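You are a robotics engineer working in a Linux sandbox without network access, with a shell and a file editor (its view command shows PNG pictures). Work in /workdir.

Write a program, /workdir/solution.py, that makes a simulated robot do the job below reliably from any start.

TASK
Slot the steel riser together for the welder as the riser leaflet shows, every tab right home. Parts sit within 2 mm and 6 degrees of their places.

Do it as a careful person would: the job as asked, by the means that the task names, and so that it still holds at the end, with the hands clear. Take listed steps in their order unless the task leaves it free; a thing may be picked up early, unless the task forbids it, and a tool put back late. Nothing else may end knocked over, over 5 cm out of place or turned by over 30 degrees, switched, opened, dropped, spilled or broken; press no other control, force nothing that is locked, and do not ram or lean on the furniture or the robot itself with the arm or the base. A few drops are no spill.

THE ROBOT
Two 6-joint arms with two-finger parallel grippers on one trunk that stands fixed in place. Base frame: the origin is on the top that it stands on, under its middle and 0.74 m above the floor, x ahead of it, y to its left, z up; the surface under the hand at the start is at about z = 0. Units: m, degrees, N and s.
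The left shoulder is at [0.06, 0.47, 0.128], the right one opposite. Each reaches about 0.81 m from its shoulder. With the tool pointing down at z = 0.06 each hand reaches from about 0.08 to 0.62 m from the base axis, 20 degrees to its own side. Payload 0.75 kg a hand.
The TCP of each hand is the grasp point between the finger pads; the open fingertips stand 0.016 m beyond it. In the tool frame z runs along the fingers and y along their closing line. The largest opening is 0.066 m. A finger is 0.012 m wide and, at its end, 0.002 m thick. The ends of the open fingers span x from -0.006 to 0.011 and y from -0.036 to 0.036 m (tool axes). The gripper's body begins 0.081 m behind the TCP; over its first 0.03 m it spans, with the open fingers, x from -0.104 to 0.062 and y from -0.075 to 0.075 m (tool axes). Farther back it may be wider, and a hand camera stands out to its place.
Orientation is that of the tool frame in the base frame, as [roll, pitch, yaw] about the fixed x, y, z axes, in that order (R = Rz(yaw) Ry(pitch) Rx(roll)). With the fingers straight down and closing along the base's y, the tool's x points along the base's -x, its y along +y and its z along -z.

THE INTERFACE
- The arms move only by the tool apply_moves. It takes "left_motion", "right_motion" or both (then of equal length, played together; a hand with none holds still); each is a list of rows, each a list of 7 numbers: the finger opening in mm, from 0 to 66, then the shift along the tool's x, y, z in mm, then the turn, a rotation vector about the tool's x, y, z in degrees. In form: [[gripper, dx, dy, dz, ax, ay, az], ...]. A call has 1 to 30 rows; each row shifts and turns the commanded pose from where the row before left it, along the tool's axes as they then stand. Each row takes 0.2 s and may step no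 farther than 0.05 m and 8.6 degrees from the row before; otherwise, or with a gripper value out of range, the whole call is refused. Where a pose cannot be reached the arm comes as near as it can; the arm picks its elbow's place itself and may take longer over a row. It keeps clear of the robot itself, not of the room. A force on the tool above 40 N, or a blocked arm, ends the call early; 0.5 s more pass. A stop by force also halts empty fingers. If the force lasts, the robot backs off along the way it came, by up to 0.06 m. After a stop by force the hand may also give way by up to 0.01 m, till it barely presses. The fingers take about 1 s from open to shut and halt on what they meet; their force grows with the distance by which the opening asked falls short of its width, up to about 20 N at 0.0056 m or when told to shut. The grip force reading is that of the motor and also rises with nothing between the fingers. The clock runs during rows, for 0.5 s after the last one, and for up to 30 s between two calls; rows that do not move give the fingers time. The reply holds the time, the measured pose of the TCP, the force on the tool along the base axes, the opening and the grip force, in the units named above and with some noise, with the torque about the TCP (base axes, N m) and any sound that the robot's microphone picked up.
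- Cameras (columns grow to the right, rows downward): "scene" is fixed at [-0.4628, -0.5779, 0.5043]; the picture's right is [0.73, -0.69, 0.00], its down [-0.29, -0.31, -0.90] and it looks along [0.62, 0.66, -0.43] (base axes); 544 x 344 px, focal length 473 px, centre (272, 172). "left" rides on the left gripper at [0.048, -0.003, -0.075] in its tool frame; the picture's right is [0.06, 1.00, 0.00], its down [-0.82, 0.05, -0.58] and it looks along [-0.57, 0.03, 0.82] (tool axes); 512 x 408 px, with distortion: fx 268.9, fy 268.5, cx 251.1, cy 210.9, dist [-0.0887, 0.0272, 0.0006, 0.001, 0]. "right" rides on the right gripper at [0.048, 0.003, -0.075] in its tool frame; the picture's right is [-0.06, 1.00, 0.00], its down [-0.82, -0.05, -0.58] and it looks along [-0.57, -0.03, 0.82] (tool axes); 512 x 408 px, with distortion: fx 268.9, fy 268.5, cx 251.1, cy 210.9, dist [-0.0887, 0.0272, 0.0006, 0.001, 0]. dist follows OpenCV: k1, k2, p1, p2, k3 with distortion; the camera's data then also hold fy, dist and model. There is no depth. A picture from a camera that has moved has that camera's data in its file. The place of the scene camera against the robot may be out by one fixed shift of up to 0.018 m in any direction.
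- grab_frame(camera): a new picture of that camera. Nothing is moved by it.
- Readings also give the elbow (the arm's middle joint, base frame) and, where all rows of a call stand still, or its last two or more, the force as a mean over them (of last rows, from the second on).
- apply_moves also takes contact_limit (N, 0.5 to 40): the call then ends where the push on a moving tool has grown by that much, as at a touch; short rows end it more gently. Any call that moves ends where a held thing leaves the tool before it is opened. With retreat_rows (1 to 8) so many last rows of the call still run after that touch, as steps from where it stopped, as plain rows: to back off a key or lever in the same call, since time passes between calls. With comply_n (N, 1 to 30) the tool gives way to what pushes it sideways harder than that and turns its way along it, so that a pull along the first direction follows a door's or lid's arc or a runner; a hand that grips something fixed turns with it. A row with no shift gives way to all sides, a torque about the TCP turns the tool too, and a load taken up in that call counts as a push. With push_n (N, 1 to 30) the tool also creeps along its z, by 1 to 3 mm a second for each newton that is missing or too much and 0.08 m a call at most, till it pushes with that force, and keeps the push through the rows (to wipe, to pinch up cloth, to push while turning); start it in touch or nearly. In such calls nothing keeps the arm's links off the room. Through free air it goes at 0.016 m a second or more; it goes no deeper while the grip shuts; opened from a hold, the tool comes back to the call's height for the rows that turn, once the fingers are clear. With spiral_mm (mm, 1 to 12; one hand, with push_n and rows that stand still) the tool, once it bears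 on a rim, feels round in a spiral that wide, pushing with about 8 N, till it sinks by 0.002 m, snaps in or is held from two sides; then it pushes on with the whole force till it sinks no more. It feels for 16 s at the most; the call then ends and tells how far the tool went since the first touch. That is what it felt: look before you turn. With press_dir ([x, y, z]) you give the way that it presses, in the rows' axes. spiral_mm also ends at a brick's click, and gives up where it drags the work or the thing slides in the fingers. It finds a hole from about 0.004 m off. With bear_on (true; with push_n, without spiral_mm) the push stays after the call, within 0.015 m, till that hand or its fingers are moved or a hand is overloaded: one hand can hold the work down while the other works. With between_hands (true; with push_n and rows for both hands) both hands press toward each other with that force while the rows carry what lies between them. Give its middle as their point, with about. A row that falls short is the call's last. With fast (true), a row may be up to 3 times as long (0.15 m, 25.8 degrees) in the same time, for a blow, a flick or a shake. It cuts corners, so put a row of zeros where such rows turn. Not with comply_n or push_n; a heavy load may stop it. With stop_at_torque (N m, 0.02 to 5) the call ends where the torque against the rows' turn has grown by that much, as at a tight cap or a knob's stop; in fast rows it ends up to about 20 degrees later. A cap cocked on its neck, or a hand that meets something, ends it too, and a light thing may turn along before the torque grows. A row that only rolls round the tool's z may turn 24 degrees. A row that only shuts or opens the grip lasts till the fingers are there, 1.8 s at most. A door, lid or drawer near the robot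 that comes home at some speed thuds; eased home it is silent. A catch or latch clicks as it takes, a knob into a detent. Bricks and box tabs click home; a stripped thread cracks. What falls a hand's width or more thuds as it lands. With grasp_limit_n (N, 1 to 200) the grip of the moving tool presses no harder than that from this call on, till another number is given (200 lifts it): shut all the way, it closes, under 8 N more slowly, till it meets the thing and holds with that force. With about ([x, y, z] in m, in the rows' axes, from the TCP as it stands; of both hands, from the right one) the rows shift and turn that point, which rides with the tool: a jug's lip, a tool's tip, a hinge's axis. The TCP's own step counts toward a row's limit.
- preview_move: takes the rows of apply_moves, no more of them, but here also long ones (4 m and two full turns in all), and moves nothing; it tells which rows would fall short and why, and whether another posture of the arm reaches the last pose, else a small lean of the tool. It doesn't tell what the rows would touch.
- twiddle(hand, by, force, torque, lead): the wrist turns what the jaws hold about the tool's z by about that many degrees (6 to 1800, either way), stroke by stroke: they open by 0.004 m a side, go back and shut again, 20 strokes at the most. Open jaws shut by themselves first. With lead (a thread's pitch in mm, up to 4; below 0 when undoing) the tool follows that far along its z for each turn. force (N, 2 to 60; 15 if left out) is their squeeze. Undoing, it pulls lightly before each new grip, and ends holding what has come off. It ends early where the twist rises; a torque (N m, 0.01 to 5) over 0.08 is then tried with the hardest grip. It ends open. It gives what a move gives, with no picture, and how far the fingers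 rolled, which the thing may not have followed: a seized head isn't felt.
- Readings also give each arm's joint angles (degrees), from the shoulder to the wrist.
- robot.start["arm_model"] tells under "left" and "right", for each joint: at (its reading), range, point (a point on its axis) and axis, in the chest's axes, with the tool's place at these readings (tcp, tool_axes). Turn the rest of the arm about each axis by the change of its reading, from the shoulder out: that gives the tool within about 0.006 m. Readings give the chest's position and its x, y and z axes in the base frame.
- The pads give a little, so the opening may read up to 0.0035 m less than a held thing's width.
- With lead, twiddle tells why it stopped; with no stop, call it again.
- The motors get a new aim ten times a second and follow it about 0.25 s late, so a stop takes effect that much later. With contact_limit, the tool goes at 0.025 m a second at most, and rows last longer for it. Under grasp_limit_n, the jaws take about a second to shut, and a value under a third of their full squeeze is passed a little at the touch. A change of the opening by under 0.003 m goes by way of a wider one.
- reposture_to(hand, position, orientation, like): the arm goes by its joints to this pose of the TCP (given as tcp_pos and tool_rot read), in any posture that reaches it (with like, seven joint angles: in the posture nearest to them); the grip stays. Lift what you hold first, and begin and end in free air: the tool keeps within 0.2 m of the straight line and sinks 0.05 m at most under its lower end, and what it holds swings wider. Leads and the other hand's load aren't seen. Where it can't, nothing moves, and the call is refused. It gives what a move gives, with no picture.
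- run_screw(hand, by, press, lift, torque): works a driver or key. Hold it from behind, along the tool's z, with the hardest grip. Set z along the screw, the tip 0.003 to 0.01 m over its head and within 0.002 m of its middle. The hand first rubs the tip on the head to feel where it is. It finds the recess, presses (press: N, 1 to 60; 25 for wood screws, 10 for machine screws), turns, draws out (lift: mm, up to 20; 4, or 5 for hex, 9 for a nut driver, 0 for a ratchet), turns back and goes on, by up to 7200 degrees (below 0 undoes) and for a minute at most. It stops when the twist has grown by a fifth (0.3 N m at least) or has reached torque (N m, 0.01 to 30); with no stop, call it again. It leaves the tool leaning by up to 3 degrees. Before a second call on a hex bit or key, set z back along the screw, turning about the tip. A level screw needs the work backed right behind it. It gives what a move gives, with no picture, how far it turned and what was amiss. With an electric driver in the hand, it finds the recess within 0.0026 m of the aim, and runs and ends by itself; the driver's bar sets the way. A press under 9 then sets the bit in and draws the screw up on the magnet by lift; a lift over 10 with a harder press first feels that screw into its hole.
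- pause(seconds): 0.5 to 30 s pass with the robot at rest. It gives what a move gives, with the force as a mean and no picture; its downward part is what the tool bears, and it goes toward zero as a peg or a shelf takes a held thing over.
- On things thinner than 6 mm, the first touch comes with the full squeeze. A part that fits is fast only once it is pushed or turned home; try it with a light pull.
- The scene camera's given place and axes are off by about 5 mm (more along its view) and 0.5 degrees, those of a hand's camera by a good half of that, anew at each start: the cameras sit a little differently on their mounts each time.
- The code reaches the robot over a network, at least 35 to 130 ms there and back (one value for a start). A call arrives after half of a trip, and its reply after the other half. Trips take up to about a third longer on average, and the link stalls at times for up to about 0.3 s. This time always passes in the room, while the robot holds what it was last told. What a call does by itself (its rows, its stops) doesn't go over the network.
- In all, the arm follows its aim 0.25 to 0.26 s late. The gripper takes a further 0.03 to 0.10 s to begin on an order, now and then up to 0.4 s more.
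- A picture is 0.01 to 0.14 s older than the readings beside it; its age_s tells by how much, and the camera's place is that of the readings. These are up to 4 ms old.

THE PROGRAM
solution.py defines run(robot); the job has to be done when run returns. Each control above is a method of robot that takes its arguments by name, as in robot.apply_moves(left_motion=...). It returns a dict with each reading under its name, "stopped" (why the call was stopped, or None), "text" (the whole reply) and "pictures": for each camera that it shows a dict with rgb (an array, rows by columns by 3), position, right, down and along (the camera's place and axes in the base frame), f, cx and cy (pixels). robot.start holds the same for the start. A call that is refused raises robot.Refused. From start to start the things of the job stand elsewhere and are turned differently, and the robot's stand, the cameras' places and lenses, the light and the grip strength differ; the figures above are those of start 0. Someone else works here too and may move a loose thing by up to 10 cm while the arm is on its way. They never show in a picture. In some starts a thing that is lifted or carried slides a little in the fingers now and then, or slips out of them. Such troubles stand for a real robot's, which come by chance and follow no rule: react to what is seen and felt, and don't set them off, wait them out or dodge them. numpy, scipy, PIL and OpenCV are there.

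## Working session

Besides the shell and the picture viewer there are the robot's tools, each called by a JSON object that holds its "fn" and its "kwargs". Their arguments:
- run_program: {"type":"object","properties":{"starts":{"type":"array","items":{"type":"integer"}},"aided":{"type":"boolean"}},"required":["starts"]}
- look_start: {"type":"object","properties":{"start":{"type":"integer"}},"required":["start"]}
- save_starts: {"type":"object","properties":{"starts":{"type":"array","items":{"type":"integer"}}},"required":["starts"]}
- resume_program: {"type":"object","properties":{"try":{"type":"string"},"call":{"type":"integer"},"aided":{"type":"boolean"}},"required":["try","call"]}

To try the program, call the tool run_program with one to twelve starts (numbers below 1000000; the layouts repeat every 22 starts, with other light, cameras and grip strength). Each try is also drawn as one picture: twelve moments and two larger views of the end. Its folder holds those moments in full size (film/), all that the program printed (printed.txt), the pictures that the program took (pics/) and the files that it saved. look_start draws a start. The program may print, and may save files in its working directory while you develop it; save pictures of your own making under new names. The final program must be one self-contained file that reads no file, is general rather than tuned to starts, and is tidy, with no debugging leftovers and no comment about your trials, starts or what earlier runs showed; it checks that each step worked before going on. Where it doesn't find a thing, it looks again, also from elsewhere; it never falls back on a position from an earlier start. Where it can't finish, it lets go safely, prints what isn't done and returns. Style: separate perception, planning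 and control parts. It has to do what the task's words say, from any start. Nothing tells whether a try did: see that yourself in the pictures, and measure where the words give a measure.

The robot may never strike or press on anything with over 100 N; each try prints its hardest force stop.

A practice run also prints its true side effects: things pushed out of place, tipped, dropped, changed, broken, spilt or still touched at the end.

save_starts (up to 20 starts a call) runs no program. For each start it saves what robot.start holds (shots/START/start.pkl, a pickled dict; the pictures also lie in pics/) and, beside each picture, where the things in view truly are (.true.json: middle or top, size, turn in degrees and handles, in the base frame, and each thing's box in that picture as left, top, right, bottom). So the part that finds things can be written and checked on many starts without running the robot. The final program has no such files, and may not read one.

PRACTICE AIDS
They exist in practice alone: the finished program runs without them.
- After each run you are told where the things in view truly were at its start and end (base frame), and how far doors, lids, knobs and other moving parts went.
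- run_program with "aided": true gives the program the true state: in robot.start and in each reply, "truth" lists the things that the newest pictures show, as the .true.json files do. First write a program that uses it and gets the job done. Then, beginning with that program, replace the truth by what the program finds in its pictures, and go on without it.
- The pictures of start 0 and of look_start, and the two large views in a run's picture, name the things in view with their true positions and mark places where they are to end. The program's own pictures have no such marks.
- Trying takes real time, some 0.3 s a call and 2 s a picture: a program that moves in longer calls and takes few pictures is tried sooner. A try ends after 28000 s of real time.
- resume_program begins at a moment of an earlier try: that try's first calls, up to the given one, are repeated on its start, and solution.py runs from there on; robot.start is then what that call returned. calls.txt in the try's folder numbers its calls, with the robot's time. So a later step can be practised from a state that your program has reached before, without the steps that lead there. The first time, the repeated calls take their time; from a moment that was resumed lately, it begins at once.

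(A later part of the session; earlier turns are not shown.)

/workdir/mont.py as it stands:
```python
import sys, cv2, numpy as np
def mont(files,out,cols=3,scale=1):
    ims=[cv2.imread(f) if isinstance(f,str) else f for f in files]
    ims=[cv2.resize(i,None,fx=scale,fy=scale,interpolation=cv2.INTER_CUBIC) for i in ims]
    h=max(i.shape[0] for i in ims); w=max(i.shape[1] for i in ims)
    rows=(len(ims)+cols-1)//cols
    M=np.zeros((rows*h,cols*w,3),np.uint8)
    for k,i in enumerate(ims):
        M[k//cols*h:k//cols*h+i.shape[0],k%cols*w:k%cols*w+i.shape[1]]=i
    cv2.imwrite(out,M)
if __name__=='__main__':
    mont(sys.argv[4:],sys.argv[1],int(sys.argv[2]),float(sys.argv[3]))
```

```bash
cd /workdir && cat src/h_control.py src/i_job.py
```

```text
# ======================================================================================
# Control: the two arms.
# ======================================================================================


class Trouble(Exception):
    """A step did not work."""


class Astray(Trouble):
    """A thing is not where it was thought to be."""

    def __init__(self, body):
        super().__init__(f"the {body.name} is not where it was")
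        self.body = body


class Link:
    """The robot and its newest readings."""

    def __init__(self, robot):
        self.robot, self.reading = robot, robot.start
        self.arms = [Arm(self, side) for side in ("left", "right")]

    def take(self, reply):
        self.reading = reply
        for arm in self.arms:
            arm.read()
        return reply


class Arm:
    """One arm. Poses given to it and by it are true ones; its model turns them into motor terms."""

    # Friction gives each joint a dead band: it moves only once its aim leads it by about this much.
    DEAD_BAND = np.array([0.16, 0.75, 0.42, 0.18, 0.2, 0.2]) * DEG
    # The least error for which a joint's aim is taken across its dead band.
    WORTH_TURNING = np.array([0.04, 0.12, 0.18, 0.3, 0.25, 0.4]) * DEG
    GAIN = 0.85

    def __init__(self, link, side):
        self.link, self.side, self.sign = link, side, 1 if side == "left" else -1
        start = link.reading
        self.chain = Chain(start["arm_model"][side], np.array(start["chest position"]) * 1000)
        self.lens = View(start["pictures"][side])
        self.model = ArmModel(self.chain, inv(self.read_pose()) @ self.lens.pose)
        self.q = self.chain.at.copy()
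        self.aim = self.q.copy()
        self.band = self.DEAD_BAND.copy()
        self.way = np.zeros(6)  # the way in which each joint last moved
        self.lead = np.zeros(6)  # how far its aim led it then
        self.opening = OPEN
        self.held, self.grip = None, None
        self.drift = np.eye(4)

    def value(self, name):
        return self.link.reading[f"{self.side}_{name}"]

    def read_pose(self):
        return pose(np.array(self.value("tcp_pos")) * 1000, Rotation.from_euler("xyz", self.value("tool_rot"), degrees=True).as_matrix())

    def read(self):
        """Joint angles from both the joint and the tool readings, which are rounded differently."""
        q = np.array(self.value("joint angles"))[self.chain.moving] * DEG
        tool, J = self.chain.jacobian(q)
        weight = 1 / spread(0.08, 0.04)
        rows = np.vstack([J * weight[:, None], np.eye(6) / (0.05 * DEG)])
        self.q = q + np.linalg.lstsq(rows, np.append(to_twist(inv(tool) @ self.read_pose()) * weight, np.zeros(6)), rcond=None)[0]
        if self.held is not None:
            self.held.pose = self.tool @ self.grip

    @property
    def width(self):
        return self.value("width") * 1000

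    @property
    def gape(self):
        return self.opening if self.held is None else self.held.kind.width

    @property
    def bias(self):
        """How far each joint's aim is from its reading in the middle of its dead band."""
        return self.lead - self.way * self.band

    @property
    def tip(self):
        """The point, in the tool frame, that has to be in the right place."""
        return np.array([PAD_MIDDLE, 0, FINGERTIP]) if self.held is None else self.grip[:3, 3]

    @property
    def load(self):
        return 0.0 if self.held is None else self.held.kind.mass

    @property
    def tool(self):
        return self.drift @ self.model.tool(self.q, self.load)

    def layout(self, q):
        """The true tool pose, joint places and joint axes at some readings."""
        tool, points, axes = self.chain.layout(q + self.model.bend(q, self.load))
        return self.drift @ pose(self.model.errors[12:15]) @ tool, points, axes

    def joints_for(self, tool, seed=None):
        return self.model.reading_for(inv(self.drift) @ tool, seed, self.load)

    def rows_through(self, aims):
        rows, last = [], self.chain.forward(self.aim)
        for command in map(self.chain.forward, aims):
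            distance, angle = gap(last, command)
            count = int(max(distance / 49, angle / 8.4)) + 1
            for part in [blend(last, command, (k + 1) / count) for k in range(count)]:
                twist = to_twist(inv(last) @ part)
                rows.append([float(v) for v in (self.opening, *twist[:3], *(twist[3:] / DEG))])
                last = part
        return rows

    def send(self, aims, gently=False):
        """Give the motors some aims (joint angles) in turn. Gentle moves are steadier, and yield to a hard push."""
        rows = self.rows_through(aims)
        options = {"comply_n": 30} if gently and all(np.abs(row[1:4]).max() > 0.05 for row in rows) else {}
        for first in range(0, len(rows), 30):
            reply = self.link.take(self.link.robot.apply_moves(**{f"{self.side}_motion": rows[first:first + 30]}, **options))
            if reply["stopped"] or "out of reach" in reply["text"]:
                self.aim, self.way, self.lead = self.q.copy(), np.zeros(6), np.zeros(6)
                raise Trouble(f"the {self.side} arm was stopped: {reply['stopped'] or 'out of reach'}")
        self.aim = aims[-1]
        if self.let_slip():
            raise Trouble(f"the {self.held.name} left the fingers")

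    def let_slip(self):
        return self.held is not None and self.width < self.held.kind.width - 4

    def follow(self, joints, gently=False):
        """Go along some joint readings, with each joint's aim leading it by its dead band."""
        aims, way, bias = [], self.way, np.clip(self.bias, -1.5 * DEG, 1.5 * DEG)
        for last, q in zip([self.q, *joints], joints):
            way = np.where(np.abs(q - last) > 2 * self.WORTH_TURNING, np.sign(q - last), way)
            aims.append(q + bias + way * self.band)
        self.send(aims, gently)
        self.way, self.lead = way, self.aim - self.q

    def nudge(self, tool):
        """One small step toward a pose, learning about the dead bands from how it goes."""
        if gap(self.tool, tool)[1] < 0.6:
            tool = pose(apply(tool, self.tip) - self.tool[:3, :3] @ self.tip, self.tool[:3, :3])
        goal = self.joints_for(tool, self.q)
        if goal is None:
            raise Trouble(f"the {self.side} arm cannot reach far enough")
        error, before = goal - self.q, self.q
        wanted = np.sign(error) * (np.abs(error) > self.WORTH_TURNING)
        lead = np.where(wanted == 0, self.aim - self.q, self.lead + 0.9 * (wanted - self.way) * self.band)
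        self.send([self.q + self.GAIN * error + lead], True)
        lead, slid = self.aim - self.q, (self.q - before) * np.sign(error) > np.clip(np.abs(error) / 3, 0.03 * DEG, 0.1 * DEG)
        band = np.clip((self.lead - lead) * self.way / 2, 0.4 * self.DEAD_BAND, 1.7 * self.DEAD_BAND)
        turned = wanted * self.way < 0
        self.band = np.where(turned & (slid | (band > 0.9 * self.band)), (self.band + band * np.where(slid, 1, 1.3)) / 2, self.band)
        onward = (np.sign(error) * self.way >= 0) & ((lead - self.lead) * np.sign(error) > 0)
        fresh = slid & ((wanted != 0) | (np.sign(error) == self.way)) | onward
        self.way, self.lead = np.where(fresh, np.sign(error), self.way), np.where(fresh, lead, self.lead)

    def miss(self, tool):
        """How far the tip is from where a pose would have it: sideways and upward (mm), and in angle (degrees)."""
        x, y, z = apply(self.tool, self.tip) - apply(tool, self.tip)
        return np.hypot(x, y), z, gap(self.tool, tool)[1]

    def creep(self, tool, step, tolerance=None):
        """Go straight to a pose in steps, correcting by the readings."""
        start = self.tool
        count = max(round(np.linalg.norm(apply(start, self.tip) - apply(tool, self.tip)) / step), 1)
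        for k in range(1, count + 1):
            self.nudge(pose((1 - k / count) * (apply(start, self.tip) - apply(tool, self.tip))) @ tool)
        for _ in range(5 if tolerance else 0):
            aside, above, angle = self.miss(tool)
            if max(aside, abs(above) / 1.5, angle / 1.2) > tolerance:
                self.nudge(tool)

    def sink(self, tool, step=3.0, patience=9.0):
        """Go down to a pose in steps, steering sideways, unless something holds the hand up by so many mm."""
        lost, friction = 0.0, (self.band, self.way, self.lead)
        while self.miss(tool)[1] > step / 3 and lost < patience:
            if lost < 1.5:
                friction = self.band, self.way, self.lead
            above = self.miss(tool)[1]
            drop = min(step, max(above, 2.0))
            self.nudge(shift(0, 0, above - drop) @ tool)
            lost = max(lost + self.GAIN * drop - (above - self.miss(tool)[1]), 0.0)
        if lost > 3:
            self.band, self.way, self.lead = friction
            self.send([self.q + self.bias], True)
        return lost < patience

    def set_fingers(self, opening):
        self.opening = opening
        self.send([self.aim] * 2)

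    def take(self, part, grasp):
        """Shut the fingers on a part, which the pads then centre and square up."""
        tool = self.tool
        self.set_fingers(0.0)
        if not -4 < self.width - part.kind.width < 2:
            self.set_fingers(openings(part.kind)[0])
            raise Trouble(f"the fingers did not shut on the {part.name}")
        pads = pose(apply(inv(grasp), part.kind.grip))
        off = to_twist(inv(tool @ pads) @ part.pose @ grasp @ pads) * (1, 0, 1, 0, 1, 0)
        self.held, self.grip, part.base = part, pads @ from_twist(off) @ inv(grasp @ pads), None

    def picture(self):
        """A view from the hand's camera, with the fingers of both hands screened off."""
        view = View(self.link.robot.grab_frame(camera=self.side)["pictures"][self.side])
        view.pose = self.tool @ self.model.seat
        for arm in self.link.arms:
            shape = (fingers if arm is self else whole_hand)(round(max(arm.width, 0)))
            view.screen_off(shape, arm.tool)
            view.blank(shape, arm.tool)
        return view

    def seen_from(self, view):
        """Take a fitted view from the hand's camera as the truth about the hand, and about what it holds."""
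        self.drift = view.pose @ inv(self.model.camera(self.q, self.load)[0])
        if self.held is not None:
            self.grip = inv(self.tool) @ self.held.pose


# ======================================================================================
# Control: the job.
# ======================================================================================

# Looks at the sole plate (yaw toward the middle, pitch, distance, degrees off the axis) that calibrate an arm.
CALIBRATION_LOOKS = ((90, 5, 200, 5), (90, -25, 220, 10), (30, 0, 210, 15), (150, 0, 210, 15))
# Looks over each arm's half of the bench (x, distance from the middle, yaw toward the middle, pitch).
SURVEY_LOOKS = ((150, 250, 90, 5), (230, 160, 20, 0), (230, 310, 20, 0), (60, 290, 90, 5), (40, 160, 110, 0))
# Where a hand waits (x, distance from the middle, height, yaw toward the middle).
RESTS = ((170, 260, 230, 90), (230, 360, 250, 30), (110, 300, 300, 160), (250, 420, 330, 0))


class Job:
    def __init__(self, robot):
        self.link = Link(robot)
        self.arms = self.link.arms
        self.bench = Bench()
        self.planner = Planner(self.bench, self.arms)

    # Getting about

    def reach(self, arm, goal):
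        """Go to a pose if there is a way."""
        arm.drift = np.eye(4)
        route = self.planner.route(arm, goal)
        if route is not None:
            arm.follow(route)
        return route is not None

    def rests(self, arm):
        poses = [hand_pose((x, y * arm.sign, z), -yaw * arm.sign) for x, y, z, yaw in RESTS]
        return [(at, q) for at, q in zip(poses, map(arm.joints_for, poses)) if q is not None]

    def park(self, arm):
        return any(self.reach(arm, at) for at, _ in self.rests(arm))

    def go(self, arm, goal, then=()):
        """Go to a pose, with the other arm making way for it and for the poses that are to follow."""
        other, room = self.planner.other(arm), self.planner.hands(arm, [goal, *then], OPEN)
        if self.planner.keeps_off(other, other.q, room, 15) and self.reach(arm, goal):
            return
        for at, q in self.rests(other):
            if self.planner.keeps_off(other, q, room, 25) and self.planner.route(arm, goal, [q]) and self.reach(other, at) and self.reach(arm, goal):
                return
        raise Trouble(f"the {arm.side} hand has no way to its goal")

    def slide(self, arm, goal):
        """Go straight to a pose nearby."""
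        joints = self.planner.line(arm, arm.q, goal)
        if joints is None:
            raise Trouble(f"the {arm.side} arm cannot reach far enough")
        arm.follow(joints, True)

    # Finding things

    def survey(self):
        """Calibrate both arms on the sole plate, and find everything on the bench."""
        for arm in self.arms:
            self.slide(arm, shift(-60, 0, 20) @ arm.tool)
            self.park(arm)
        calibration, shots = None, []
        for arm in self.arms:
            self.go(arm, aimed(arm, np.array([140, arm.sign * 40, 0]), -90 * arm.sign, 10, 330, 5))
            view = arm.picture()
            if self.bench.sole is None and not self.bench.find_sole(view):
                raise Trouble("the sole plate was not found")
            calibration = calibration or Calibration([one.model for one in self.arms], self.bench.sole)
            self.calibrate(calibration, arm, view)
            shots.append((arm, arm.q, view))
            for yaw, pitch, distance, below in CALIBRATION_LOOKS:
                if self.reach(arm, aimed(arm, self.bench.sole.pose[:3, 3], -yaw * arm.sign, pitch, distance, below)):
                    self.calibrate(calibration, arm, arm.picture())
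            for x, y, yaw, pitch in SURVEY_LOOKS:
                if self.reach(arm, aimed(arm, np.array([x, y * arm.sign, 0]), -yaw * arm.sign, pitch, 290)):
                    shots.append((arm, arm.q, arm.picture()))
                    self.calibrate(calibration, arm, shots[-1][2])
            self.park(arm)
        for arm, q, view in shots:
            view.pose = arm.model.camera(q)[0]
        views = [view for _, _, view in shots]
        self.bench.find_rack("plate rack", views[1:] + views[:1])
        self.bench.find_rack("bush rack", views[::-1])
        self.bench.find_leaflet(views)
        self.bench.find_round_parts(views, self.bench.missing(), spots(3))

    def calibrate(self, calibration, arm, view):
        earlier = sum(record[0] is arm.model for record in calibration.records)
        fit = register(view, [self.bench.sole], [], (75, 24, 15, 9)[min(earlier, 3)])
        share, count = fit.agreement()
        if share > 0.45 and count > 100:
            calibration.add(arm.model, arm.q, 0.0, view.pose, fit.doubt(view))
            calibration.solve()

    def look(self, arms, base, loose=None, hints=()):
        """Measure a rack, the work or a lone part, and the hands against it."""
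        views, bodies = [arm.picture() for arm in arms], self.bench.bodies()
        pads = None if arms[0].held is None else pose(loose.kind.grip, arms[0].grip[:3, :3].T)
        before = [body.pose for body in bodies]
        for body, share in zip((base, loose), self.bench.examine(views, base, loose, pads, hints)):
            if share < 0.45:
                set_poses(bodies, before)
                raise Astray(body)
        for arm, view in zip(arms, views):
            arm.seen_from(view)

    def search(self, centre):
        """Look for the missing round parts: near a place first, then all over the bench."""
        arm = min(self.arms, key=lambda one: -one.sign * centre[1])
        views = []
        for yaw in (90, 20, 150):
            if self.reach(arm, aimed(arm, centre * (1, 1, 0), -yaw * arm.sign, 0, 280)):
                views.append(arm.picture())
        self.bench.find_round_parts(views, self.bench.missing(), spots(3, centre, 130))

    # Moving parts

    def pick(self, plan):
        arm, part = plan.arm, plan.part
        part.pose = part.pose @ turn("z", plan.spin)
        tool = part.pose @ plan.grasp
        arm.opening = OPEN if part.base is None else openings(part.kind)[0]
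        self.go(arm, tool @ shift(0, 0, -Planner.LOOK_BACK), [tool, shift(0, 0, 50) @ tool])
        self.look([arm], part.base or part)
        arm.opening = openings(part.kind)[0]
        arm.creep(part.pose @ plan.grasp @ shift(0, 0, part.kind.grip[2] - part.kind.height - part.kind.depth - 8), 12, 1.5)
        self.look([arm], part.base or part)
        arm.creep(part.pose @ plan.grasp, 5, 0.8)
        arm.take(part, plan.grasp)
        arm.creep(shift(0, 0, 15) @ arm.tool, 5)
        self.slide(arm, shift(0, 0, self.planner.hover_height(arm, arm.tool)) @ arm.tool)

    def seated(self, plan):
        return self.bench.place_of(plan.part.kind, plan.seat) @ turn("z", plan.turn)

    def over_seat(self, plan, height, inward=0.0):
        """The tool pose that holds the part at some height over its seat."""
        at = self.seated(plan)
        aside = inward * unit(self.bench.sole.pose[:3, 3] - at[:3, 3]) if inward else 0
        return pose(height * UP + aside) @ at @ inv(plan.arm.grip)

    def watch(self, plan, hints=()):
        """Measure the part against the work from both hands; how high it is over its seat."""
        self.look([plan.arm, self.planner.other(plan.arm)], self.bench.sole, plan.part, hints)
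        return self.bench.off_seat(plan.part, plan.seat)[1]

    def insert(self, plan):
        """Bring the held part down into its seat, lining it up over each gate; how high it ends over the seat."""
        arm, kind = plan.arm, plan.part.kind
        arm.creep(self.over_seat(plan, kind.gates[0] + 11, kind.inward), 7)
        self.watch(plan)
        for gate in kind.gates:
            if not arm.sink(self.over_seat(plan, gate + 3.5)):
                return self.watch(plan)
            self.watch(plan)
            for _ in range(2):
                aside, _, angle = arm.miss(self.over_seat(plan, 0))
                if aside > 1.3 or angle > 1.5:
                    arm.creep(self.over_seat(plan, gate + 3), 3, 0.7)
                    self.watch(plan)
        arm.sink(self.over_seat(plan, -1.5), 2.6)
        return self.watch(plan, [self.seated(plan)])

    def place(self, plan):
        arm, part, kind = plan.arm, plan.part, plan.part.kind
        watcher = self.planner.other(arm)
        arm.drift, watcher.opening = np.eye(4), OPEN
        low = self.over_seat(plan, 0, kind.inward)
        self.go(arm, shift(0, 0, self.planner.hover_height(arm, low)) @ low, [low])
        if not any(self.reach(watcher, post) for post in self.planner.posts(plan, 20)[:12]):
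            raise Trouble("the other hand finds no place to watch from")
        self.watch(plan)
        if not any(self.insert(plan) < 2.5 for _ in range(3)):
            raise Trouble(f"the {part.name} does not go home")
        arm.held, part.base = None, self.bench.sole
        arm.set_fingers(openings(kind)[1])
        arm.creep(arm.tool @ shift(0, 0, -18), 6)
        self.slide(arm, arm.tool @ shift(0, 0, -30))
        self.watch(plan, [self.seated(plan)])
        aside, above, angle = self.bench.off_seat(part, plan.seat)
        if above > 1.3 or angle > 4:
            raise Trouble(f"the {part.name} is not home")
        part.seat = plan.seat

    def fit_one(self, kind):
        for _ in range(3):
            plan = self.planner.next_transfer(kind)
            if plan is None:
                raise Trouble(f"no {kind.name} can be brought to its seat")
            try:
                self.pick(plan)
                break
            except Astray as astray:
                if not (astray.body is plan.part and kind.round):
                    raise
                self.bench.parts.remove(plan.part)
                self.search(plan.part.middle)
        self.place(plan)

    def run(self):
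        self.survey()
        for kind in LEAFLET_ORDER:
            for _ in kind.seats:
                self.fit_one(kind)
        for arm in self.arms:
            self.park(arm)


def run(robot):
    Job(robot).run()
```

```bash
cd /workdir && cat exlib4.py edit.py dry.py showlook.py; cat tools2.py; ls; ls tries 2>/dev/null | tail -30
```

```text
import pickle,time,traceback,sys
np.set_printoptions(precision=1,suppress=True,linewidth=200)
LOG=[];MOVES=[];LOOKS=[];OUT=open('ex.txt','w');T0=time.time();CUR={}
def P(*a): print(*a,file=OUT,flush=True)
def tw(T):
    t=to_twist(T); return '('+' '.join(f'{v:.1f}' for v in t[:3])+' | '+' '.join(f'{v:.1f}' for v in t[3:]/DEG)+')'
def now(): return f"[{CUR['job'].link.reading['time']:.0f}s #{CUR.get('calls',0)}]"
class Spy:
    def __init__(s,robot): s.robot=robot; s.start=robot.start
    def __getattr__(s,name):
        f=getattr(s.robot,name)
        def call(**k):
            r=f(**k); CUR['calls']=CUR.get('calls',0)+1; CUR['reply']=r
            if r.get('stopped') or 'out of reach' in r.get('text',''): P('STOP',now(),name,r.get('stopped'),[l for l in r['text'].split('\n') if ':' not in l[:26] or 'reach' in l])
            if 'sound' in r.get('text','').lower(): P('SOUND',now(),[l for l in r['text'].split('\n') if 'sound' in l.lower()])
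            return r
        return call
def wrap_method(cls,name):
    def deco(f):
        old=getattr(cls,name); setattr(cls,name,lambda *a,**k:f(old,*a,**k))
    return deco
@wrap_method(Arm,'picture')
def _(old,self):
    v=old(self); r=CUR['reply']; v.index=len(LOG)
    LOG.append(dict(tag=CUR.get('tag',''),side=self.side,pic=r['pictures'][self.side],pose=v.pose.copy(),tools={a.side:a.tool for a in self.link.arms},widths={a.side:a.width for a in self.link.arms},
       seat=self.model.seat,q={a.side:a.q for a in self.link.arms},truth=r.get('truth'),time=self.link.reading['time'],late=gap(View(r['pictures'][self.side]).pose,self.chain.forward(self.q)@self.model.mount)))
    return v
@wrap_method(Arm,'send')
def _(old,self,aims,*o):
    a0,q0=self.aim.copy(),self.q.copy()
    try: return old(self,aims,*o)
    finally: MOVES.append(dict(side=self.side,a0=a0,q0=q0,aims=np.array(aims),q=self.q.copy(),load=self.load,t=self.link.reading['time'],f=self.value('ft_force'),w=self.width,tag=CUR.get('tag',''),by=sys._getframe(2).f_code.co_name,goal=CUR.pop('goal',None),tool=self.tool,call=CUR.get('calls')))
@wrap_method(Arm,'nudge')
def _(old,self,tool,*a,**k):
    CUR['goal']=self.joints_for(tool,self.q); old(self,tool,*a,**k); e=apply(self.tool,self.tip)-apply(tool,self.tip)
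    CUR.setdefault('trace',[]).append(f"{e[0]:.1f},{e[1]:.1f},{e[2]:.1f}/{gap(self.tool,tool)[1]:.1f}")
@wrap_method(Arm,'creep')
def _(old,self,*a,**k):
    CUR['trace']=[]
    try: return old(self,*a,**k)
    finally: P('    creep',' '.join(CUR['trace']))
@wrap_method(Arm,'sink')
def _(old,self,tool,*a,**k):
    n=len(MOVES); f0=np.array(self.value('ft_force')); tip=self.tip; r=None
    try: r=old(self,tool,*a,**k); return r
    finally: P('    sink',r,' '.join("%.1f,%.1f,%.1f"%tuple(apply(m['tool'],tip)-apply(tool,tip))+f"f{m['f'][2]-f0[2]:.0f}" for m in MOVES[n:]))
@wrap_method(Arm,'take')
def _(old,self,part,grasp):
    try: old(self,part,grasp)
    finally: P('  take',now(),f'width {self.width:.1f}',self.held and tw(self.grip@grasp))
def state(b): return [(x.name,x.pose.copy(),getattr(getattr(x,'base',None),'name',None),getattr(x,'seat',None)) for x in b.bodies()]
@wrap_method(Bench,'examine')
def _(old,self,views,base,loose=None,pads=None,hints=(),*a,**k):
    B=self.bodies(); rec=dict(views=[v.index for v in views],poses=[v.pose.copy() for v in views],state=state(self),base=B.index(base),loose=loose and B.index(loose),pads=pads,hints=hints,tag=CUR.get('tag',''))
    plan=CUR.get('plan'); part=loose or (plan and plan.part) or base; p0=part.pose.copy(); t=time.process_time()
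    CUR['fits']=0; fit=old(self,views,base,loose,pads,hints,*a,**k); rec['after']=state(self); rec['poses_after']=[v.pose.copy() for v in views]; LOOKS.append(rec)
    s='%.2f %.2f h%d cam '%(*fit,CUR['fits'])+' '.join('%.1f'%gap(v.pose,p)[0] for v,p in zip(views,rec['poses']))
    if pads is not None: s+=' slip '+tw(inv(pads)@inv(inv(rec['poses'][0])@p0)@inv(views[0].pose)@part.pose@pads)
    s+=' seat '+tw(inv(self.sole.pose@plan.seat@turn('z',plan.turn))@part.pose) if loose is not None and plan else ' moved '+tw(inv(p0)@part.pose)
    P(f'  look {len(LOOKS)-1} {now()}',s,f'cpu {time.process_time()-t:.1f}'); return fit
@wrap_method(Bench,'refit')
def _(old,self,*a,**k): CUR['fits']=CUR.get('fits',0)+1; return old(self,*a,**k)
@wrap_method(Job,'pick')
def _(old,self,plan):
    CUR['plan']=plan; CUR['tag']='pick '+plan.part.name; P('PICK',now(),plan.part.name,plan.arm.side,plan.part.pose[:3,3],'seat',plan.seat[:3,3],f'price {plan.price:.0f}')
    return old(self,plan)
@wrap_method(Job,'place')
def _(old,self,plan,*a,**k):
    CUR['plan']=plan; CUR['tag']='place '+plan.part.name; P('PLACE',now()); r=old(self,plan,*a,**k); P('HOME',now(),plan.part.name,np.array(self.bench.off_seat(plan.part,plan.seat))); return r
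@wrap_method(Job,'survey')
def _(old,self):
    CUR['tag']='survey'; old(self); P('SURVEY',now(),[(b.name[-6:],b.pose[:3,3].round().tolist()) for b in self.bench.bodies()])
    CUR['errors']=[a.model.errors.copy() for a in self.arms]
_init=Trouble.__init__
def _noisy(self,*a):
    _init(self,*a); P('TROUBLE',now(),*a)
Trouble.__init__=_noisy
def run(robot):
    CUR['job']=job=Job(Spy(robot))
    try: job.run()
    except Exception: P(traceback.format_exc()); print('CRASH',traceback.format_exc()[-300:])
    finally:
        P('END',now(),f'real {time.time()-T0:.0f}')
        pickle.dump(dict(pics=LOG,moves=MOVES,looks=LOOKS,start=dict(robot.start),errors=CUR.get('errors')),open('log.pkl','wb'))
def sub(f,a,b,new):
    s=open(f).read(); i=s.index(a); j=s.index(b,i) if b else len(s); open(f,'w').write(s[:i]+new+s[j:])
def rep(f,a,b):
    s=open(f).read(); assert s.count(a)==1,(a,s.count(a)); open(f,'w').write(s.replace(a,b))
"""Planning only: true layouts, perfect arms, no pictures."""
from tools2 import *
loadsrc(globals())
import time,json,traceback
NAMES={'short bush':BUSHES,'tall boss':BOSSES,'brass pilot':PILOTS}
def layout(k):
    T=[]
    for kk in (k,k+22):
        if os.path.exists(f'shots/{kk}'): T+=truth_of(kk)
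    if os.path.exists(f'runs/012_start{k}'):
        rp=Replay(f'runs/012_start{k}'); T+=[t for l in rp.pics for t in (l['truth'] or [])]
    out=[]
    for t in T:
        if not any(o['name']==t['name'] and np.linalg.norm(np.subtract(o['centre'],t['centre']))<0.02 for o in out): out.append(t)
    return out
def send(self,aims,gently=False):
    self.rows=getattr(self,'rows',0)+len(self.rows_through(aims))+2.5
    self.aim=aims[-1]; self.q=self.aim.copy()
    if self.held is not None: self.held.pose=self.tool@self.grip
Arm.send=send; Arm.DEAD_BAND=np.zeros(6)+1e-6; Arm.GAIN=1
Arm.width=property(lambda s:getattr(s,"_w",26))
Job.look=lambda *a,**k:None
def build(k):
    job=Job(FakeRobot(k)); b=job.bench; L=layout(k)
    at=lambda t,z:pose((t['centre'][0]*1000,t['centre'][1]*1000,z))@turn('z',t['yaw'])
    for t in L:
        if t['name']=='slotted sole plate': b.sole=Body('sole plate',SOLE,at(t,12))
        if t['name']=='riser leaflet': b.leaflet=Body('leaflet',LEAFLET,at(t,0)@shift(0,-94,0))
        if t['name'] in RACKS:
            r=b.racks[t['name']]=Body(t['name'],RACKS[t['name']][0],at(t,0)); b.parts+=[Part(kd,r.pose@p,r) for kd,p in RACKS[t['name']][1]]
        if t['name'] in NAMES:
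            kd=NAMES[t['name']]; b.parts.append(Part(kd,at(t,max(t['foot_top_z'][0]*1000,0)*(t['tilt']<45))@kd.postures()['lying' if t['tilt']>45 else 'standing'][0]))
    if b.sole is None: b.sole=Body('sole plate',SOLE,shift(130,50,12)@turn('z',-90))
    if b.leaflet is None: b.leaflet=Body('leaflet',LEAFLET,shift(290,60,0)@turn('z',-90))
    for a in job.arms: a.q=a.aim=a.joints_for(hand_pose((170,a.sign*260,230),-90*a.sign))
    return job
if __name__=='__main__':
  for k in map(int,sys.argv[1:]):
    job=build(k); t=time.time(); s=f'{k}:'
    nt=Planner.next_transfer; po=Planner.posts
    def spy(self,kind):
        global s
        p=nt(self,kind)
        if p:
            p.arm._w=kind.width; T=self.bench.place_of(kind,p.seat)@turn('z',p.turn)@p.grasp@DOWN
            s+=f" {kind.name.split()[-1][:4]}{p.arm.side[0].upper()}{heading(T):.0f}/{lean(T):.0f}${p.price:.0f}"
        return p
    def spy2(self,plan,m):
        global s
        r=po(self,plan,m); s+=f"[{len(r)}:{heading(r[0]@DOWN):.0f}/{lean(r[0]@DOWN):.0f}]" if r else '[none]'; return r
    Planner.next_transfer=spy; Planner.posts=spy2
    for kind in LEAFLET_ORDER:
        for _ in kind.seats:
            try: job.fit_one(kind)
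            except Trouble as e:
                s+=f' !{e}! '
                free=[x for x in kind.seats if not any(p.seat is x for p in job.bench.parts)][0]
                c=[p for p in job.bench.parts if p.kind is kind and p.seat is None] or [Part(kind,np.eye(4))]
                c.sort(key=lambda p:not any(a.held is p for a in job.arms))
                if c[0] not in job.bench.parts: job.bench.parts.append(c[0])
                for a in job.arms: a.held=None; a.opening=OPEN; a.q=a.aim=a.joints_for(hand_pose((170,a.sign*260,230),-90*a.sign))
                c[0].seat=free; c[0].base=job.bench.sole; c[0].pose=job.bench.sole.pose@free
    Planner.next_transfer=nt; Planner.posts=po
    print(s,f'cpu {time.time()-t:.0f} sim {sum(a.rows for a in job.arms)*0.2:.0f}',flush=True)
from tools2 import *
R=Replay(sys.argv[1]); ims=[]; half=int(os.environ.get('HALF',55)); zoom=int(os.environ.get('ZOOM',3))
for i in map(int,sys.argv[2].split(',')):
    b,views,base,loose,pads=look_of(R,i,True)
    for v in views:
        ims+=[overlay(v,b,loose or base,zoom,half,plain=True),overlay(v,b,loose or base,zoom,half,list(dict.fromkeys([*b.group(base),loose or base])))]
mont(ims,'v/a.png',4,1)
from tools import *
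loadsrc(globals(),'h')
def start_of(k): return pickle.load(open(f'/workdir/shots/{k}/start.pkl','rb'))
def truth_of(k):
    import json
    out={}
    for f in glob.glob(f'/workdir/shots/{k}/pics/*.true.json'):
        for t in json.load(open(f))['things']: out[(t['name'],tuple(t['centre']))]=t
    return list(out.values())
class FakeRobot:
    def __init__(s,k): s.start=start_of(k)
def draw_hulls(im,v,body,col=(0,0,255)):
    for h in body.shape.hulls:
        px=v.project(apply(body.pose,h.corners)); cv2.polylines(im,[cv2.convexHull(np.round(px).astype(np.int32))],True,col)
class Replay:
    """Rebuilds views from a log."""
    def __init__(s,run):
        D=pickle.load(open(run+'/log.pkl','rb')); s.pics=D['pics']; s.moves=D['moves']; s.start=D['start']; s.D=D
        s.link=Link(s); s.arms={a.side:a for a in s.link.arms}
    def view(s,i,logged=False):
        l=s.pics[i]; v=View(l['pic']); v.index=i
        for side,a in s.arms.items(): a.q=l['q'][side]
        tools=l['tools'] if logged else {k:a.tool for k,a in s.arms.items()}
        v.pose=l['pose'].copy() if logged else tools[l['side']]@s.arms[l['side']].model.seat
        for side in s.arms: v.screen_off((fingers if side==l['side'] else whole_hand)(round(max(l['widths'][side],0))),tools[side])
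        return v
KINDS={k.name:k for k in LEAFLET_ORDER}
def bench_of(state):
    b=Bench(); named={}
    for name,at,base,seat in state:
        if name in KINDS:
            p=Part(KINDS[name],at.copy(),named.get(base)); b.parts.append(p)
            if seat is not None: p.seat=min(p.kind.seats,key=lambda s:np.abs(s-seat).sum())
        elif name in RACKS: named[name]=b.racks[name]=Body(name,RACKS[name][0],at.copy())
        elif name=='sole plate': named[name]=b.sole=Body(name,SOLE,at.copy())
        else: b.leaflet=Body(name,LEAFLET,at.copy())
    return b
def look_of(R,i,after=False):
    rec=R.D['looks'][i]; b=bench_of(rec['after' if after else 'state']); B=b.bodies(); views=[]
    for k,p0,p1 in zip(rec['views'],rec['poses'],rec['poses_after']):
        v=R.view(k,True); l=R.pics[k]
        for side in R.arms: v.blank((fingers if side==l['side'] else whole_hand)(round(max(l['widths'][side],0))),l['tools'][side])
        v.pose=(p1 if after else p0).copy(); views.append(v)
    return b,views,B[rec['base']],None if rec['loose'] is None else B[rec['loose']],rec['pads']
def overlay(v,b,focus,zoom=4,half=60,bodies=None,plain=False):
    c=v.project(apply(focus.pose,np.array([[0,0,getattr(getattr(focus,'kind',None),'height',0)/3.]])))[0]
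    M=np.array([[zoom,0,-(c[0]-half)*zoom],[0,zoom,-(c[1]-half)*zoom]])
    im=cv2.warpAffine((255*(v.rgb[...,::-1]/255.)**0.7).astype(np.uint8),M,(2*half*zoom,)*2,flags=cv2.INTER_CUBIC)
    if not plain:
      for body in bodies or [focus]:
        s=Sighting(v,body,[FIXTURES,*b.bodies()])
        for p in s.px: cv2.circle(im,tuple(np.round(M@[*p,1]).astype(int).tolist()),1,(0,0,255) if body is focus else (0,255,0),-1)
    return cv2.rotate(im,cv2.ROTATE_180)
cal.pkl
dry.py
edit.py
ex3.py
ex4.py
ex5.py
ex6.py
ex7.py
ex_lib.py
exlib2.py
exlib3.py
exlib4.py
kin.py
m1.py
m10.py
m11.py
m12.py
m13.py
m14.py
m15.py
m16.py
m17.py
m18.py
m19.py
m2.py
m20.py
m21.py
m22.py
m23.py
m24.py
m3.py
m4.py
m5.py
m6.py
m7.py
m8.py
m9.py
mont.py
n1.py
n2.py
n3.py
n4.py
n5.py
n6.py
n7.py
pics
plot.py
runs
shots
show2.py
showlog.py
showlook.py
solution.py
src
src_013
start0
tools.py
tools2.py
v
```

```bash
cd /workdir && ls runs | tail -8; for k in 7 20 1 11; do echo == $k; grep -E '^(SURVEY|TROUBLE|STOP|END)' runs/021_start$k/ex.txt | cut -c1-700; grep -B12 -m1 '^STOP' runs/021_start$k/ex.txt | cut -c1-250; tail -22 runs/021_start$k/ex.txt | grep -E 'File|Trouble' | cut -c1-200; done; cat tools.py
```

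```text
019_start4
020_start4
021_start1
021_start11
021_start14
021_start20
021_start4
021_start7
== 7
SURVEY [66s #47] [(' plate', [132.0, 52.0, 12.0]), ('eaflet', [270.0, 79.0, 4.0]), ('e rack', [163.0, 267.0, 1.0]), ('h rack', [132.0, -174.0, 1.0]), (' plate', [173.0, 336.0, 17.0]), (' plate', [166.0, 290.0, 17.0]), ('ss web', [160.0, 244.0, 17.0]), ('ss web', [154.0, 199.0, 17.0]), ('gusset', [134.0, -112.0, 16.0]), ('gusset', [134.0, -158.0, 16.0]), (' plate', [198.0, -158.0, 17.0]), (' pilot', [77.0, -340.0, 12.0]), ('t bush', [-13.0, -299.0, 13.0]), ('t bush', [-16.0, -169.0, 11.0]), ('l boss', [171.0, -289.0, 16.0])]
STOP [589s #571] apply_moves None ["right hand out of reach, approached as far as the arm can: row 1 (row 1: the arm would meet the robot's body; short by 0.008 m and 1.0 degrees)", "right joints allow a turn about the tool's z of: [10.0, 0.0]"]
TROUBLE [590s #571] the right arm was stopped: out of reach
END [590s #571] real 1096
  look 64 [557s #536] 0.76 0.70 h1 cam 0.5 1.0 slip (-0.3 0.1 -0.1 | 0.6 0.4 -0.6) seat (-1.1 6.3 17.8 | -0.9 1.5 0.9) cpu 0.6
    creep 3.5,-1.5,-6.2/0.9
  look 65 [558s #539] 0.73 0.71 h1 cam 1.0 0.8 slip (-0.1 0.0 0.1 | 0.0 0.0 -0.0) seat (-1.8 -3.2 14.5 | -0.1 0.6 -0.4) cpu 0.7
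    sink True -1.0,-0.0,3.1f0 -0.6,0.8,1.0f0 -0.1,0.2,0.3f1 -0.2,-0.3,0.9f-5
  look 66 [562s #545] 0.73 0.72 h1 cam 0.5 0.5 slip (-0.3 0.2 0.7 | 0.2 -0.4 0.2) seat (0.3 0.3 12.5 | 0.0 -0.6 0.4) cpu 0.7
    sink False -0.8,1.7,17.5f1 -0.7,1.0,16.0f4 -0.1,-0.4,14.0f6 0.3,-0.5,10.6f9 0.1,-0.1,7.7f9 0.1,0.0,5.6f10 0.2,0.1,4.0f10 0.2,0.4,1.9f11 0.5,0.4,1.9f13 0.3,0.4,1.7f18 -0.1,0.5,1.5f21 -0.2,0.4,2.0f0
  look 67 [573s #559] 0.74 0.74 h1 cam 0.4 0.4 slip (0.1 0.0 -0.1 | 0.3 -0.2 0.2) seat (-0.3 0.6 0.6 | -0.8 -0.1 0.0) cpu 0.5
    creep -0.9,1.8,7.6/1.0 -0.6,1.6,1.3/0.4 -0.7,0.5,-1.1/0.4
  look 68 [578s #566] 0.75 0.71 h2 cam 0.9 0.6 seat (-0.5 0.1 0.3 | -0.8 0.2 0.3) cpu 0.9
HOME [578s #566] top plate [0.5 0.3 0.9]
PICK [578s #566] tall boss right [ 171.  -288.9   15.8] seat [ 0.  0. 68.] price 26
  look 69 [588s #569] 0.71 0.71 h1 cam 0.4 moved (0.1 0.5 0.8 | -0.4 0.8 0.0) cpu 0.1
STOP [589s #571] apply_moves None ["right hand out of reach, approached as far as the arm can: row 1 (row 1: the arm would meet the robot's body; short by 0.008 m and 1.0 degrees)", "right joints allow a turn about the tool's z of: [10.0, 0.0]"]
  File "solution.py", line 1870, in <lambda>
  File "solution.py", line 1885, in _
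  File "solution.py", line 1568, in nudge
  File "solution.py", line 1870, in <lambda>
  File "solution.py", line 1881, in _
  File "solution.py", line 1541, in send
    raise Trouble(f"the {self.side} arm was stopped: {reply['stopped'] or 'out of reach'}")
<run_path>.Trouble: the right arm was stopped: out of reach
== 20
SURVEY [62s #46] [(' plate', [127.0, 50.0, 12.0]), ('eaflet', [320.0, 19.0, 5.0]), ('e rack', [142.0, 262.0, 1.0]), ('h rack', [128.0, -176.0, 0.0]), (' plate', [126.0, 329.0, 17.0]), (' plate', [137.0, 284.0, 17.0]), ('ss web', [148.0, 239.0, 17.0]), ('ss web', [158.0, 194.0, 17.0]), ('gusset', [130.0, -114.0, 16.0]), ('gusset', [130.0, -160.0, 16.0]), (' plate', [194.0, -159.0, 17.0]), ('t bush', [-5.0, -215.0, 11.0]), ('t bush', [-14.0, -298.0, 11.0]), ('l boss', [193.0, -372.0, 9.0]), (' pilot', [5.0, -134.0, 8.0])]
STOP [149s #105] apply_moves None ["right hand out of reach, approached as far as the arm can: row 1 (row 1: the arm would meet the robot's body; short by 0.005 m and 0.0 degrees)", "right joints allow a turn about the tool's z of: [30.0, -50.0]"]
TROUBLE [149s #105] the right arm was stopped: out of reach
END [149s #105] real 333
  look 3 [120s #70] 0.81 0.75 h2 cam 0.3 0.3 slip (0.1 0.0 -0.2 | -0.0 0.0 -0.0) seat (-1.6 -2.9 17.4 | -0.1 0.7 -0.1) cpu 0.6
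    sink True 2.9,-0.1,3.2f1 0.3,-1.0,-0.3f6
  look 4 [122s #74] 0.80 0.76 h2 cam 0.1 0.2 slip (-0.1 0.0 0.2 | -0.1 -0.1 0.0) seat (-0.9 0.0 13.0 | 0.1 0.0 -0.3) cpu 0.6
    sink False -0.2,-0.6,11.7f2 0.1,-0.0,9.7f0 -0.2,0.3,7.6f1 -0.1,0.4,5.7f1 -0.1,0.0,3.1f0 -0.1,0.4,2.0f5 -0.1,0.6,1.9f9 -0.0,0.6,1.8f10 -0.0,0.7,1.8f12 -0.0,0.8,1.4f14 -0.0,0.8,1.4f8 -0.0,0.9,1.4f-7
  look 5 [133s #88] 0.78 0.75 h2 cam 0.1 0.1 slip (0.2 -0.1 -0.7 | -0.1 -0.1 0.0) seat (0.6 -0.1 0.5 | 0.1 -0.3 -0.1) cpu 0.6
    creep -0.0,-0.1,-2.3/0.4 0.1,-0.1,-1.3/0.3 -0.1,0.3,-1.0/0.3
  look 6 [138s #95] 0.79 0.80 h2 cam 0.3 0.2 seat (0.3 -0.0 0.5 | -0.4 -0.4 -0.2) cpu 0.6
HOME [138s #95] short bush [0.3 0.5 0.6]
PICK [138s #95] short bush right [ -14.  -298.2   10.9] seat [74.  0.  0.] price 16
  look 7 [143s #97] 0.83 0.83 h1 cam 0.2 moved (0.1 -0.1 0.1 | -0.3 0.4 -1.7) cpu 0.1
    creep 1.3,-1.8,-2.3/0.8 0.8,-1.0,1.7/0.2 0.3,-0.3,1.6/0.2 0.6,-0.4,1.9/0.1
  look 8 [147s #102] 0.81 0.81 h1 cam 0.2 moved (0.0 0.0 -0.1 | -0.0 -0.1 -1.6) cpu 0.1
STOP [149s #105] apply_moves None ["right hand out of reach, approached as far as the arm can: row 1 (row 1: the arm would meet the robot's body; short by 0.005 m and 0.0 degrees)", "right joints allow a turn about the tool's z of: [30.0, -50.0]"]
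  File "solution.py", line 1870, in <lambda>
  File "solution.py", line 1885, in _
  File "solution.py", line 1568, in nudge
  File "solution.py", line 1870, in <lambda>
  File "solution.py", line 1881, in _
  File "solution.py", line 1541, in send
    raise Trouble(f"the {self.side} arm was stopped: {reply['stopped'] or 'out of reach'}")
<run_path>.Trouble: the right arm was stopped: out of reach
== 1
SURVEY [61s #46] [(' plate', [132.0, 52.0, 12.0]), ('eaflet', [289.0, 95.0, -0.0]), ('e rack', [112.0, 285.0, 0.0]), ('h rack', [125.0, -169.0, 0.0]), (' plate', [139.0, 349.0, 16.0]), (' plate', [121.0, 306.0, 16.0]), ('ss web', [104.0, 264.0, 16.0]), ('ss web', [86.0, 221.0, 16.0]), ('gusset', [130.0, -107.0, 16.0]), ('gusset', [128.0, -153.0, 16.0]), (' plate', [192.0, -155.0, 17.0]), ('t bush', [360.0, -293.0, 10.0]), ('t bush', [177.0, -372.0, 12.0]), (' pilot', [255.0, 121.0, 11.0]), ('l boss', [-16.0, -173.0, 10.0])]
STOP [577s #566] apply_moves stopped in row 9 (right hand): the held thing left the tool; the commanded pose is now the measured one ["right joints allow a turn about the tool's z of: [190.0, -150.0]", 'stopped in row 9 (right hand): the held thing left the tool; the commanded pose is now the measured one']
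TROUBLE [579s #566] the right arm was stopped: stopped in row 9 (right hand): the held thing left the tool; the commanded pose is now the measured one
END [579s #566] real 1037
  look 64 [554s #541] 0.79 0.76 h1 cam 0.2 0.3 slip (-0.0 0.0 0.2 | 0.1 -0.0 0.2) seat (-0.3 0.3 0.3 | 0.1 -0.1 -0.1) cpu 0.5
    creep 0.1,0.4,2.4/0.3 0.6,-0.9,-0.3/0.4 -1.0,0.3,-1.0/0.4
  look 65 [559s #548] 0.78 0.78 h2 cam 0.5 0.3 seat (-0.3 0.2 0.1 | -0.1 -0.1 0.1) cpu 0.9
HOME [559s #548] cross web [0.4 0.1 0.2]
PICK [559s #548] top plate right [ 192.2 -155.2   16.6] seat [ 0.  0. 60.] price 8
  look 66 [566s #551] 0.79 0.79 h1 cam 0.2 moved (-0.4 0.8 -0.1 | -0.8 0.4 0.2) cpu 0.1
    creep 1.3,0.9,2.7/0.5 0.5,-0.3,3.1/0.6 0.7,-0.0,2.1/0.6
  look 67 [568s #555] 0.71 0.71 h1 cam 0.4 moved (0.1 -0.1 0.0 | -0.5 0.2 0.0) cpu 0.1
    creep -0.0,0.1,-0.3/0.3 0.6,0.6,1.2/0.3 0.5,0.1,1.6/0.2 0.6,-0.6,0.7/0.3 -0.1,0.0,-0.6/0.3
  take [574s #561] width 55.7 (0.0 0.0 -0.6 | 0.0 -0.0 0.0)
    creep -0.8,-1.0,-0.3/0.2 -0.2,-0.0,-1.3/0.2 0.0,-0.4,-1.1/0.2
PLACE [577s #565]
STOP [577s #566] apply_moves stopped in row 9 (right hand): the held thing left the tool; the commanded pose is now the measured one ["right joints allow a turn about the tool's z of: [190.0, -150.0]", 'stopped in row 9 (right hand): the held thing l
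  File "solution.py", line 1679, in go
  File "solution.py", line 1666, in reach
  File "solution.py", line 1555, in follow
  File "solution.py", line 1870, in <lambda>
  File "solution.py", line 1881, in _
  File "solution.py", line 1541, in send
    raise Trouble(f"the {self.side} arm was stopped: {reply['stopped'] or 'out of reach'}")
<run_path>.Trouble: the right arm was stopped: stopped in row 9 (right hand): the held thing left the tool; the commanded pose is now the measured one
== 11
SURVEY [66s #47] [(' plate', [131.0, 51.0, 12.0]), ('eaflet', [313.0, -37.0, 2.0]), ('e rack', [172.0, 265.0, 0.0]), ('h rack', [132.0, -174.0, 0.0]), (' plate', [192.0, 331.0, 17.0]), (' plate', [179.0, 287.0, 16.0]), ('ss web', [165.0, 243.0, 16.0]), ('ss web', [152.0, 199.0, 16.0]), ('gusset', [134.0, -112.0, 16.0]), ('gusset', [134.0, -158.0, 16.0]), (' plate', [198.0, -158.0, 17.0]), ('t bush', [160.0, -324.0, 11.0]), ('l boss', [111.0, -284.0, 15.0]), (' pilot', [282.0, -247.0, 12.0]), ('t bush', [-9.0, -154.0, 11.0])]
TROUBLE [583s #569] no tall boss can be brought to its seat
END [583s #569] real 1092
  File "solution.py", line 1930, in run
  File "solution.py", line 1842, in run
  File "solution.py", line 1827, in fit_one
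    raise Trouble(f"no {kind.name} can be brought to its seat")
<run_path>.Trouble: no tall boss can be brought to its seat
import os
import pickle,sys,glob,os
import numpy as np, cv2
from mont import mont
np.set_printoptions(precision=2,suppress=True,linewidth=170)
def loadsrc(g,upto='zzz'):
    for f in sorted(glob.glob('/workdir/src/*.py')):
        if os.path.basename(f)[0]<=upto: exec(compile(open(f).read(),f,'exec'),g)
def overlay(view,sights,scale=3,crop=None,gain=1.4,rot=False):
    im=cv2.resize(np.clip(view.rgb[...,::-1]*gain,0,255).astype(np.uint8),None,fx=scale,fy=scale,interpolation=cv2.INTER_CUBIC)
    allp=[]
    for s in sights:
        if s.view is not view or not len(s): continue
        if not hasattr(s,'found'): s.measure(2)
        e,sup,local=s.residuals(0.9)
        px=(view.pixels(local)+0.5)*scale-0.5; allp.append(px)
        for p,u in zip(px,sup):
            cv2.circle(im,(int(round(p[0]*4)),int(round(p[1]*4))),4 if scale>=2 else 2,(0,255,0) if u>0.4 else (0,0,255),-1,shift=2)
    if crop=='auto' and allp:
        a=np.concatenate(allp); lo=np.maximum(a.min(0)-30,0).astype(int); hi=(a.max(0)+30).astype(int)
        im=im[lo[1]:hi[1],lo[0]:hi[0]]
    elif crop is not None and crop!='auto': im=im[crop[1]*scale:crop[3]*scale,crop[0]*scale:crop[2]*scale]
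    return cv2.rotate(im,cv2.ROTATE_180) if rot else im
def rectify(view,T,xr,yr,res=0.1):
    xs=np.arange(xr[0],xr[1],res); ys=np.arange(yr[1],yr[0],-res)
    X,Y=np.meshgrid(xs,ys); P=np.stack([X,Y,0*X],-1).reshape(-1,3)
    px=view.project(P@T[:3,:3].T+T[:3,3]).reshape(*X.shape,2).astype(np.float32)
    return cv2.remap(view.rgb,px,None,cv2.INTER_CUBIC)
def gridimg(im,xr,yr,res,gain=1.4,every=10):
    im=np.clip(im[...,::-1]*gain,0,255).astype(np.uint8).copy()
    for x in range(int(np.ceil(xr[0]/every))*every,int(xr[1])+1,every):
        u=int(round((x-xr[0])/res)); cv2.putText(im,str(x),(u-8,12),0,0.4,(255,255,0))
        for y in range(int(np.ceil(yr[0]/every))*every,int(yr[1])+1,every):
            v=int(round((yr[1]-y)/res)); cv2.drawMarker(im,(u,v),(255,255,0),0,7)
    for y in range(int(np.ceil(yr[0]/every))*every,int(yr[1])+1,every):
        cv2.putText(im,str(y),(2,int(round((yr[1]-y)/res))+4),0,0.4,(255,255,0))
    return im
def darkmask(view):
    g=cv2.GaussianBlur(view.rgb.max(2),(0,0),1)
    m=np.zeros(g.shape,np.uint8)
    for poly in ([(0,185),(170,143),(175,175),(90,408),(0,408)],[(512,185),(322,143),(318,175),(400,408),(512,408)]): cv2.fillPoly(m,[np.array(poly)],1)
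    view.clear=m==0
```

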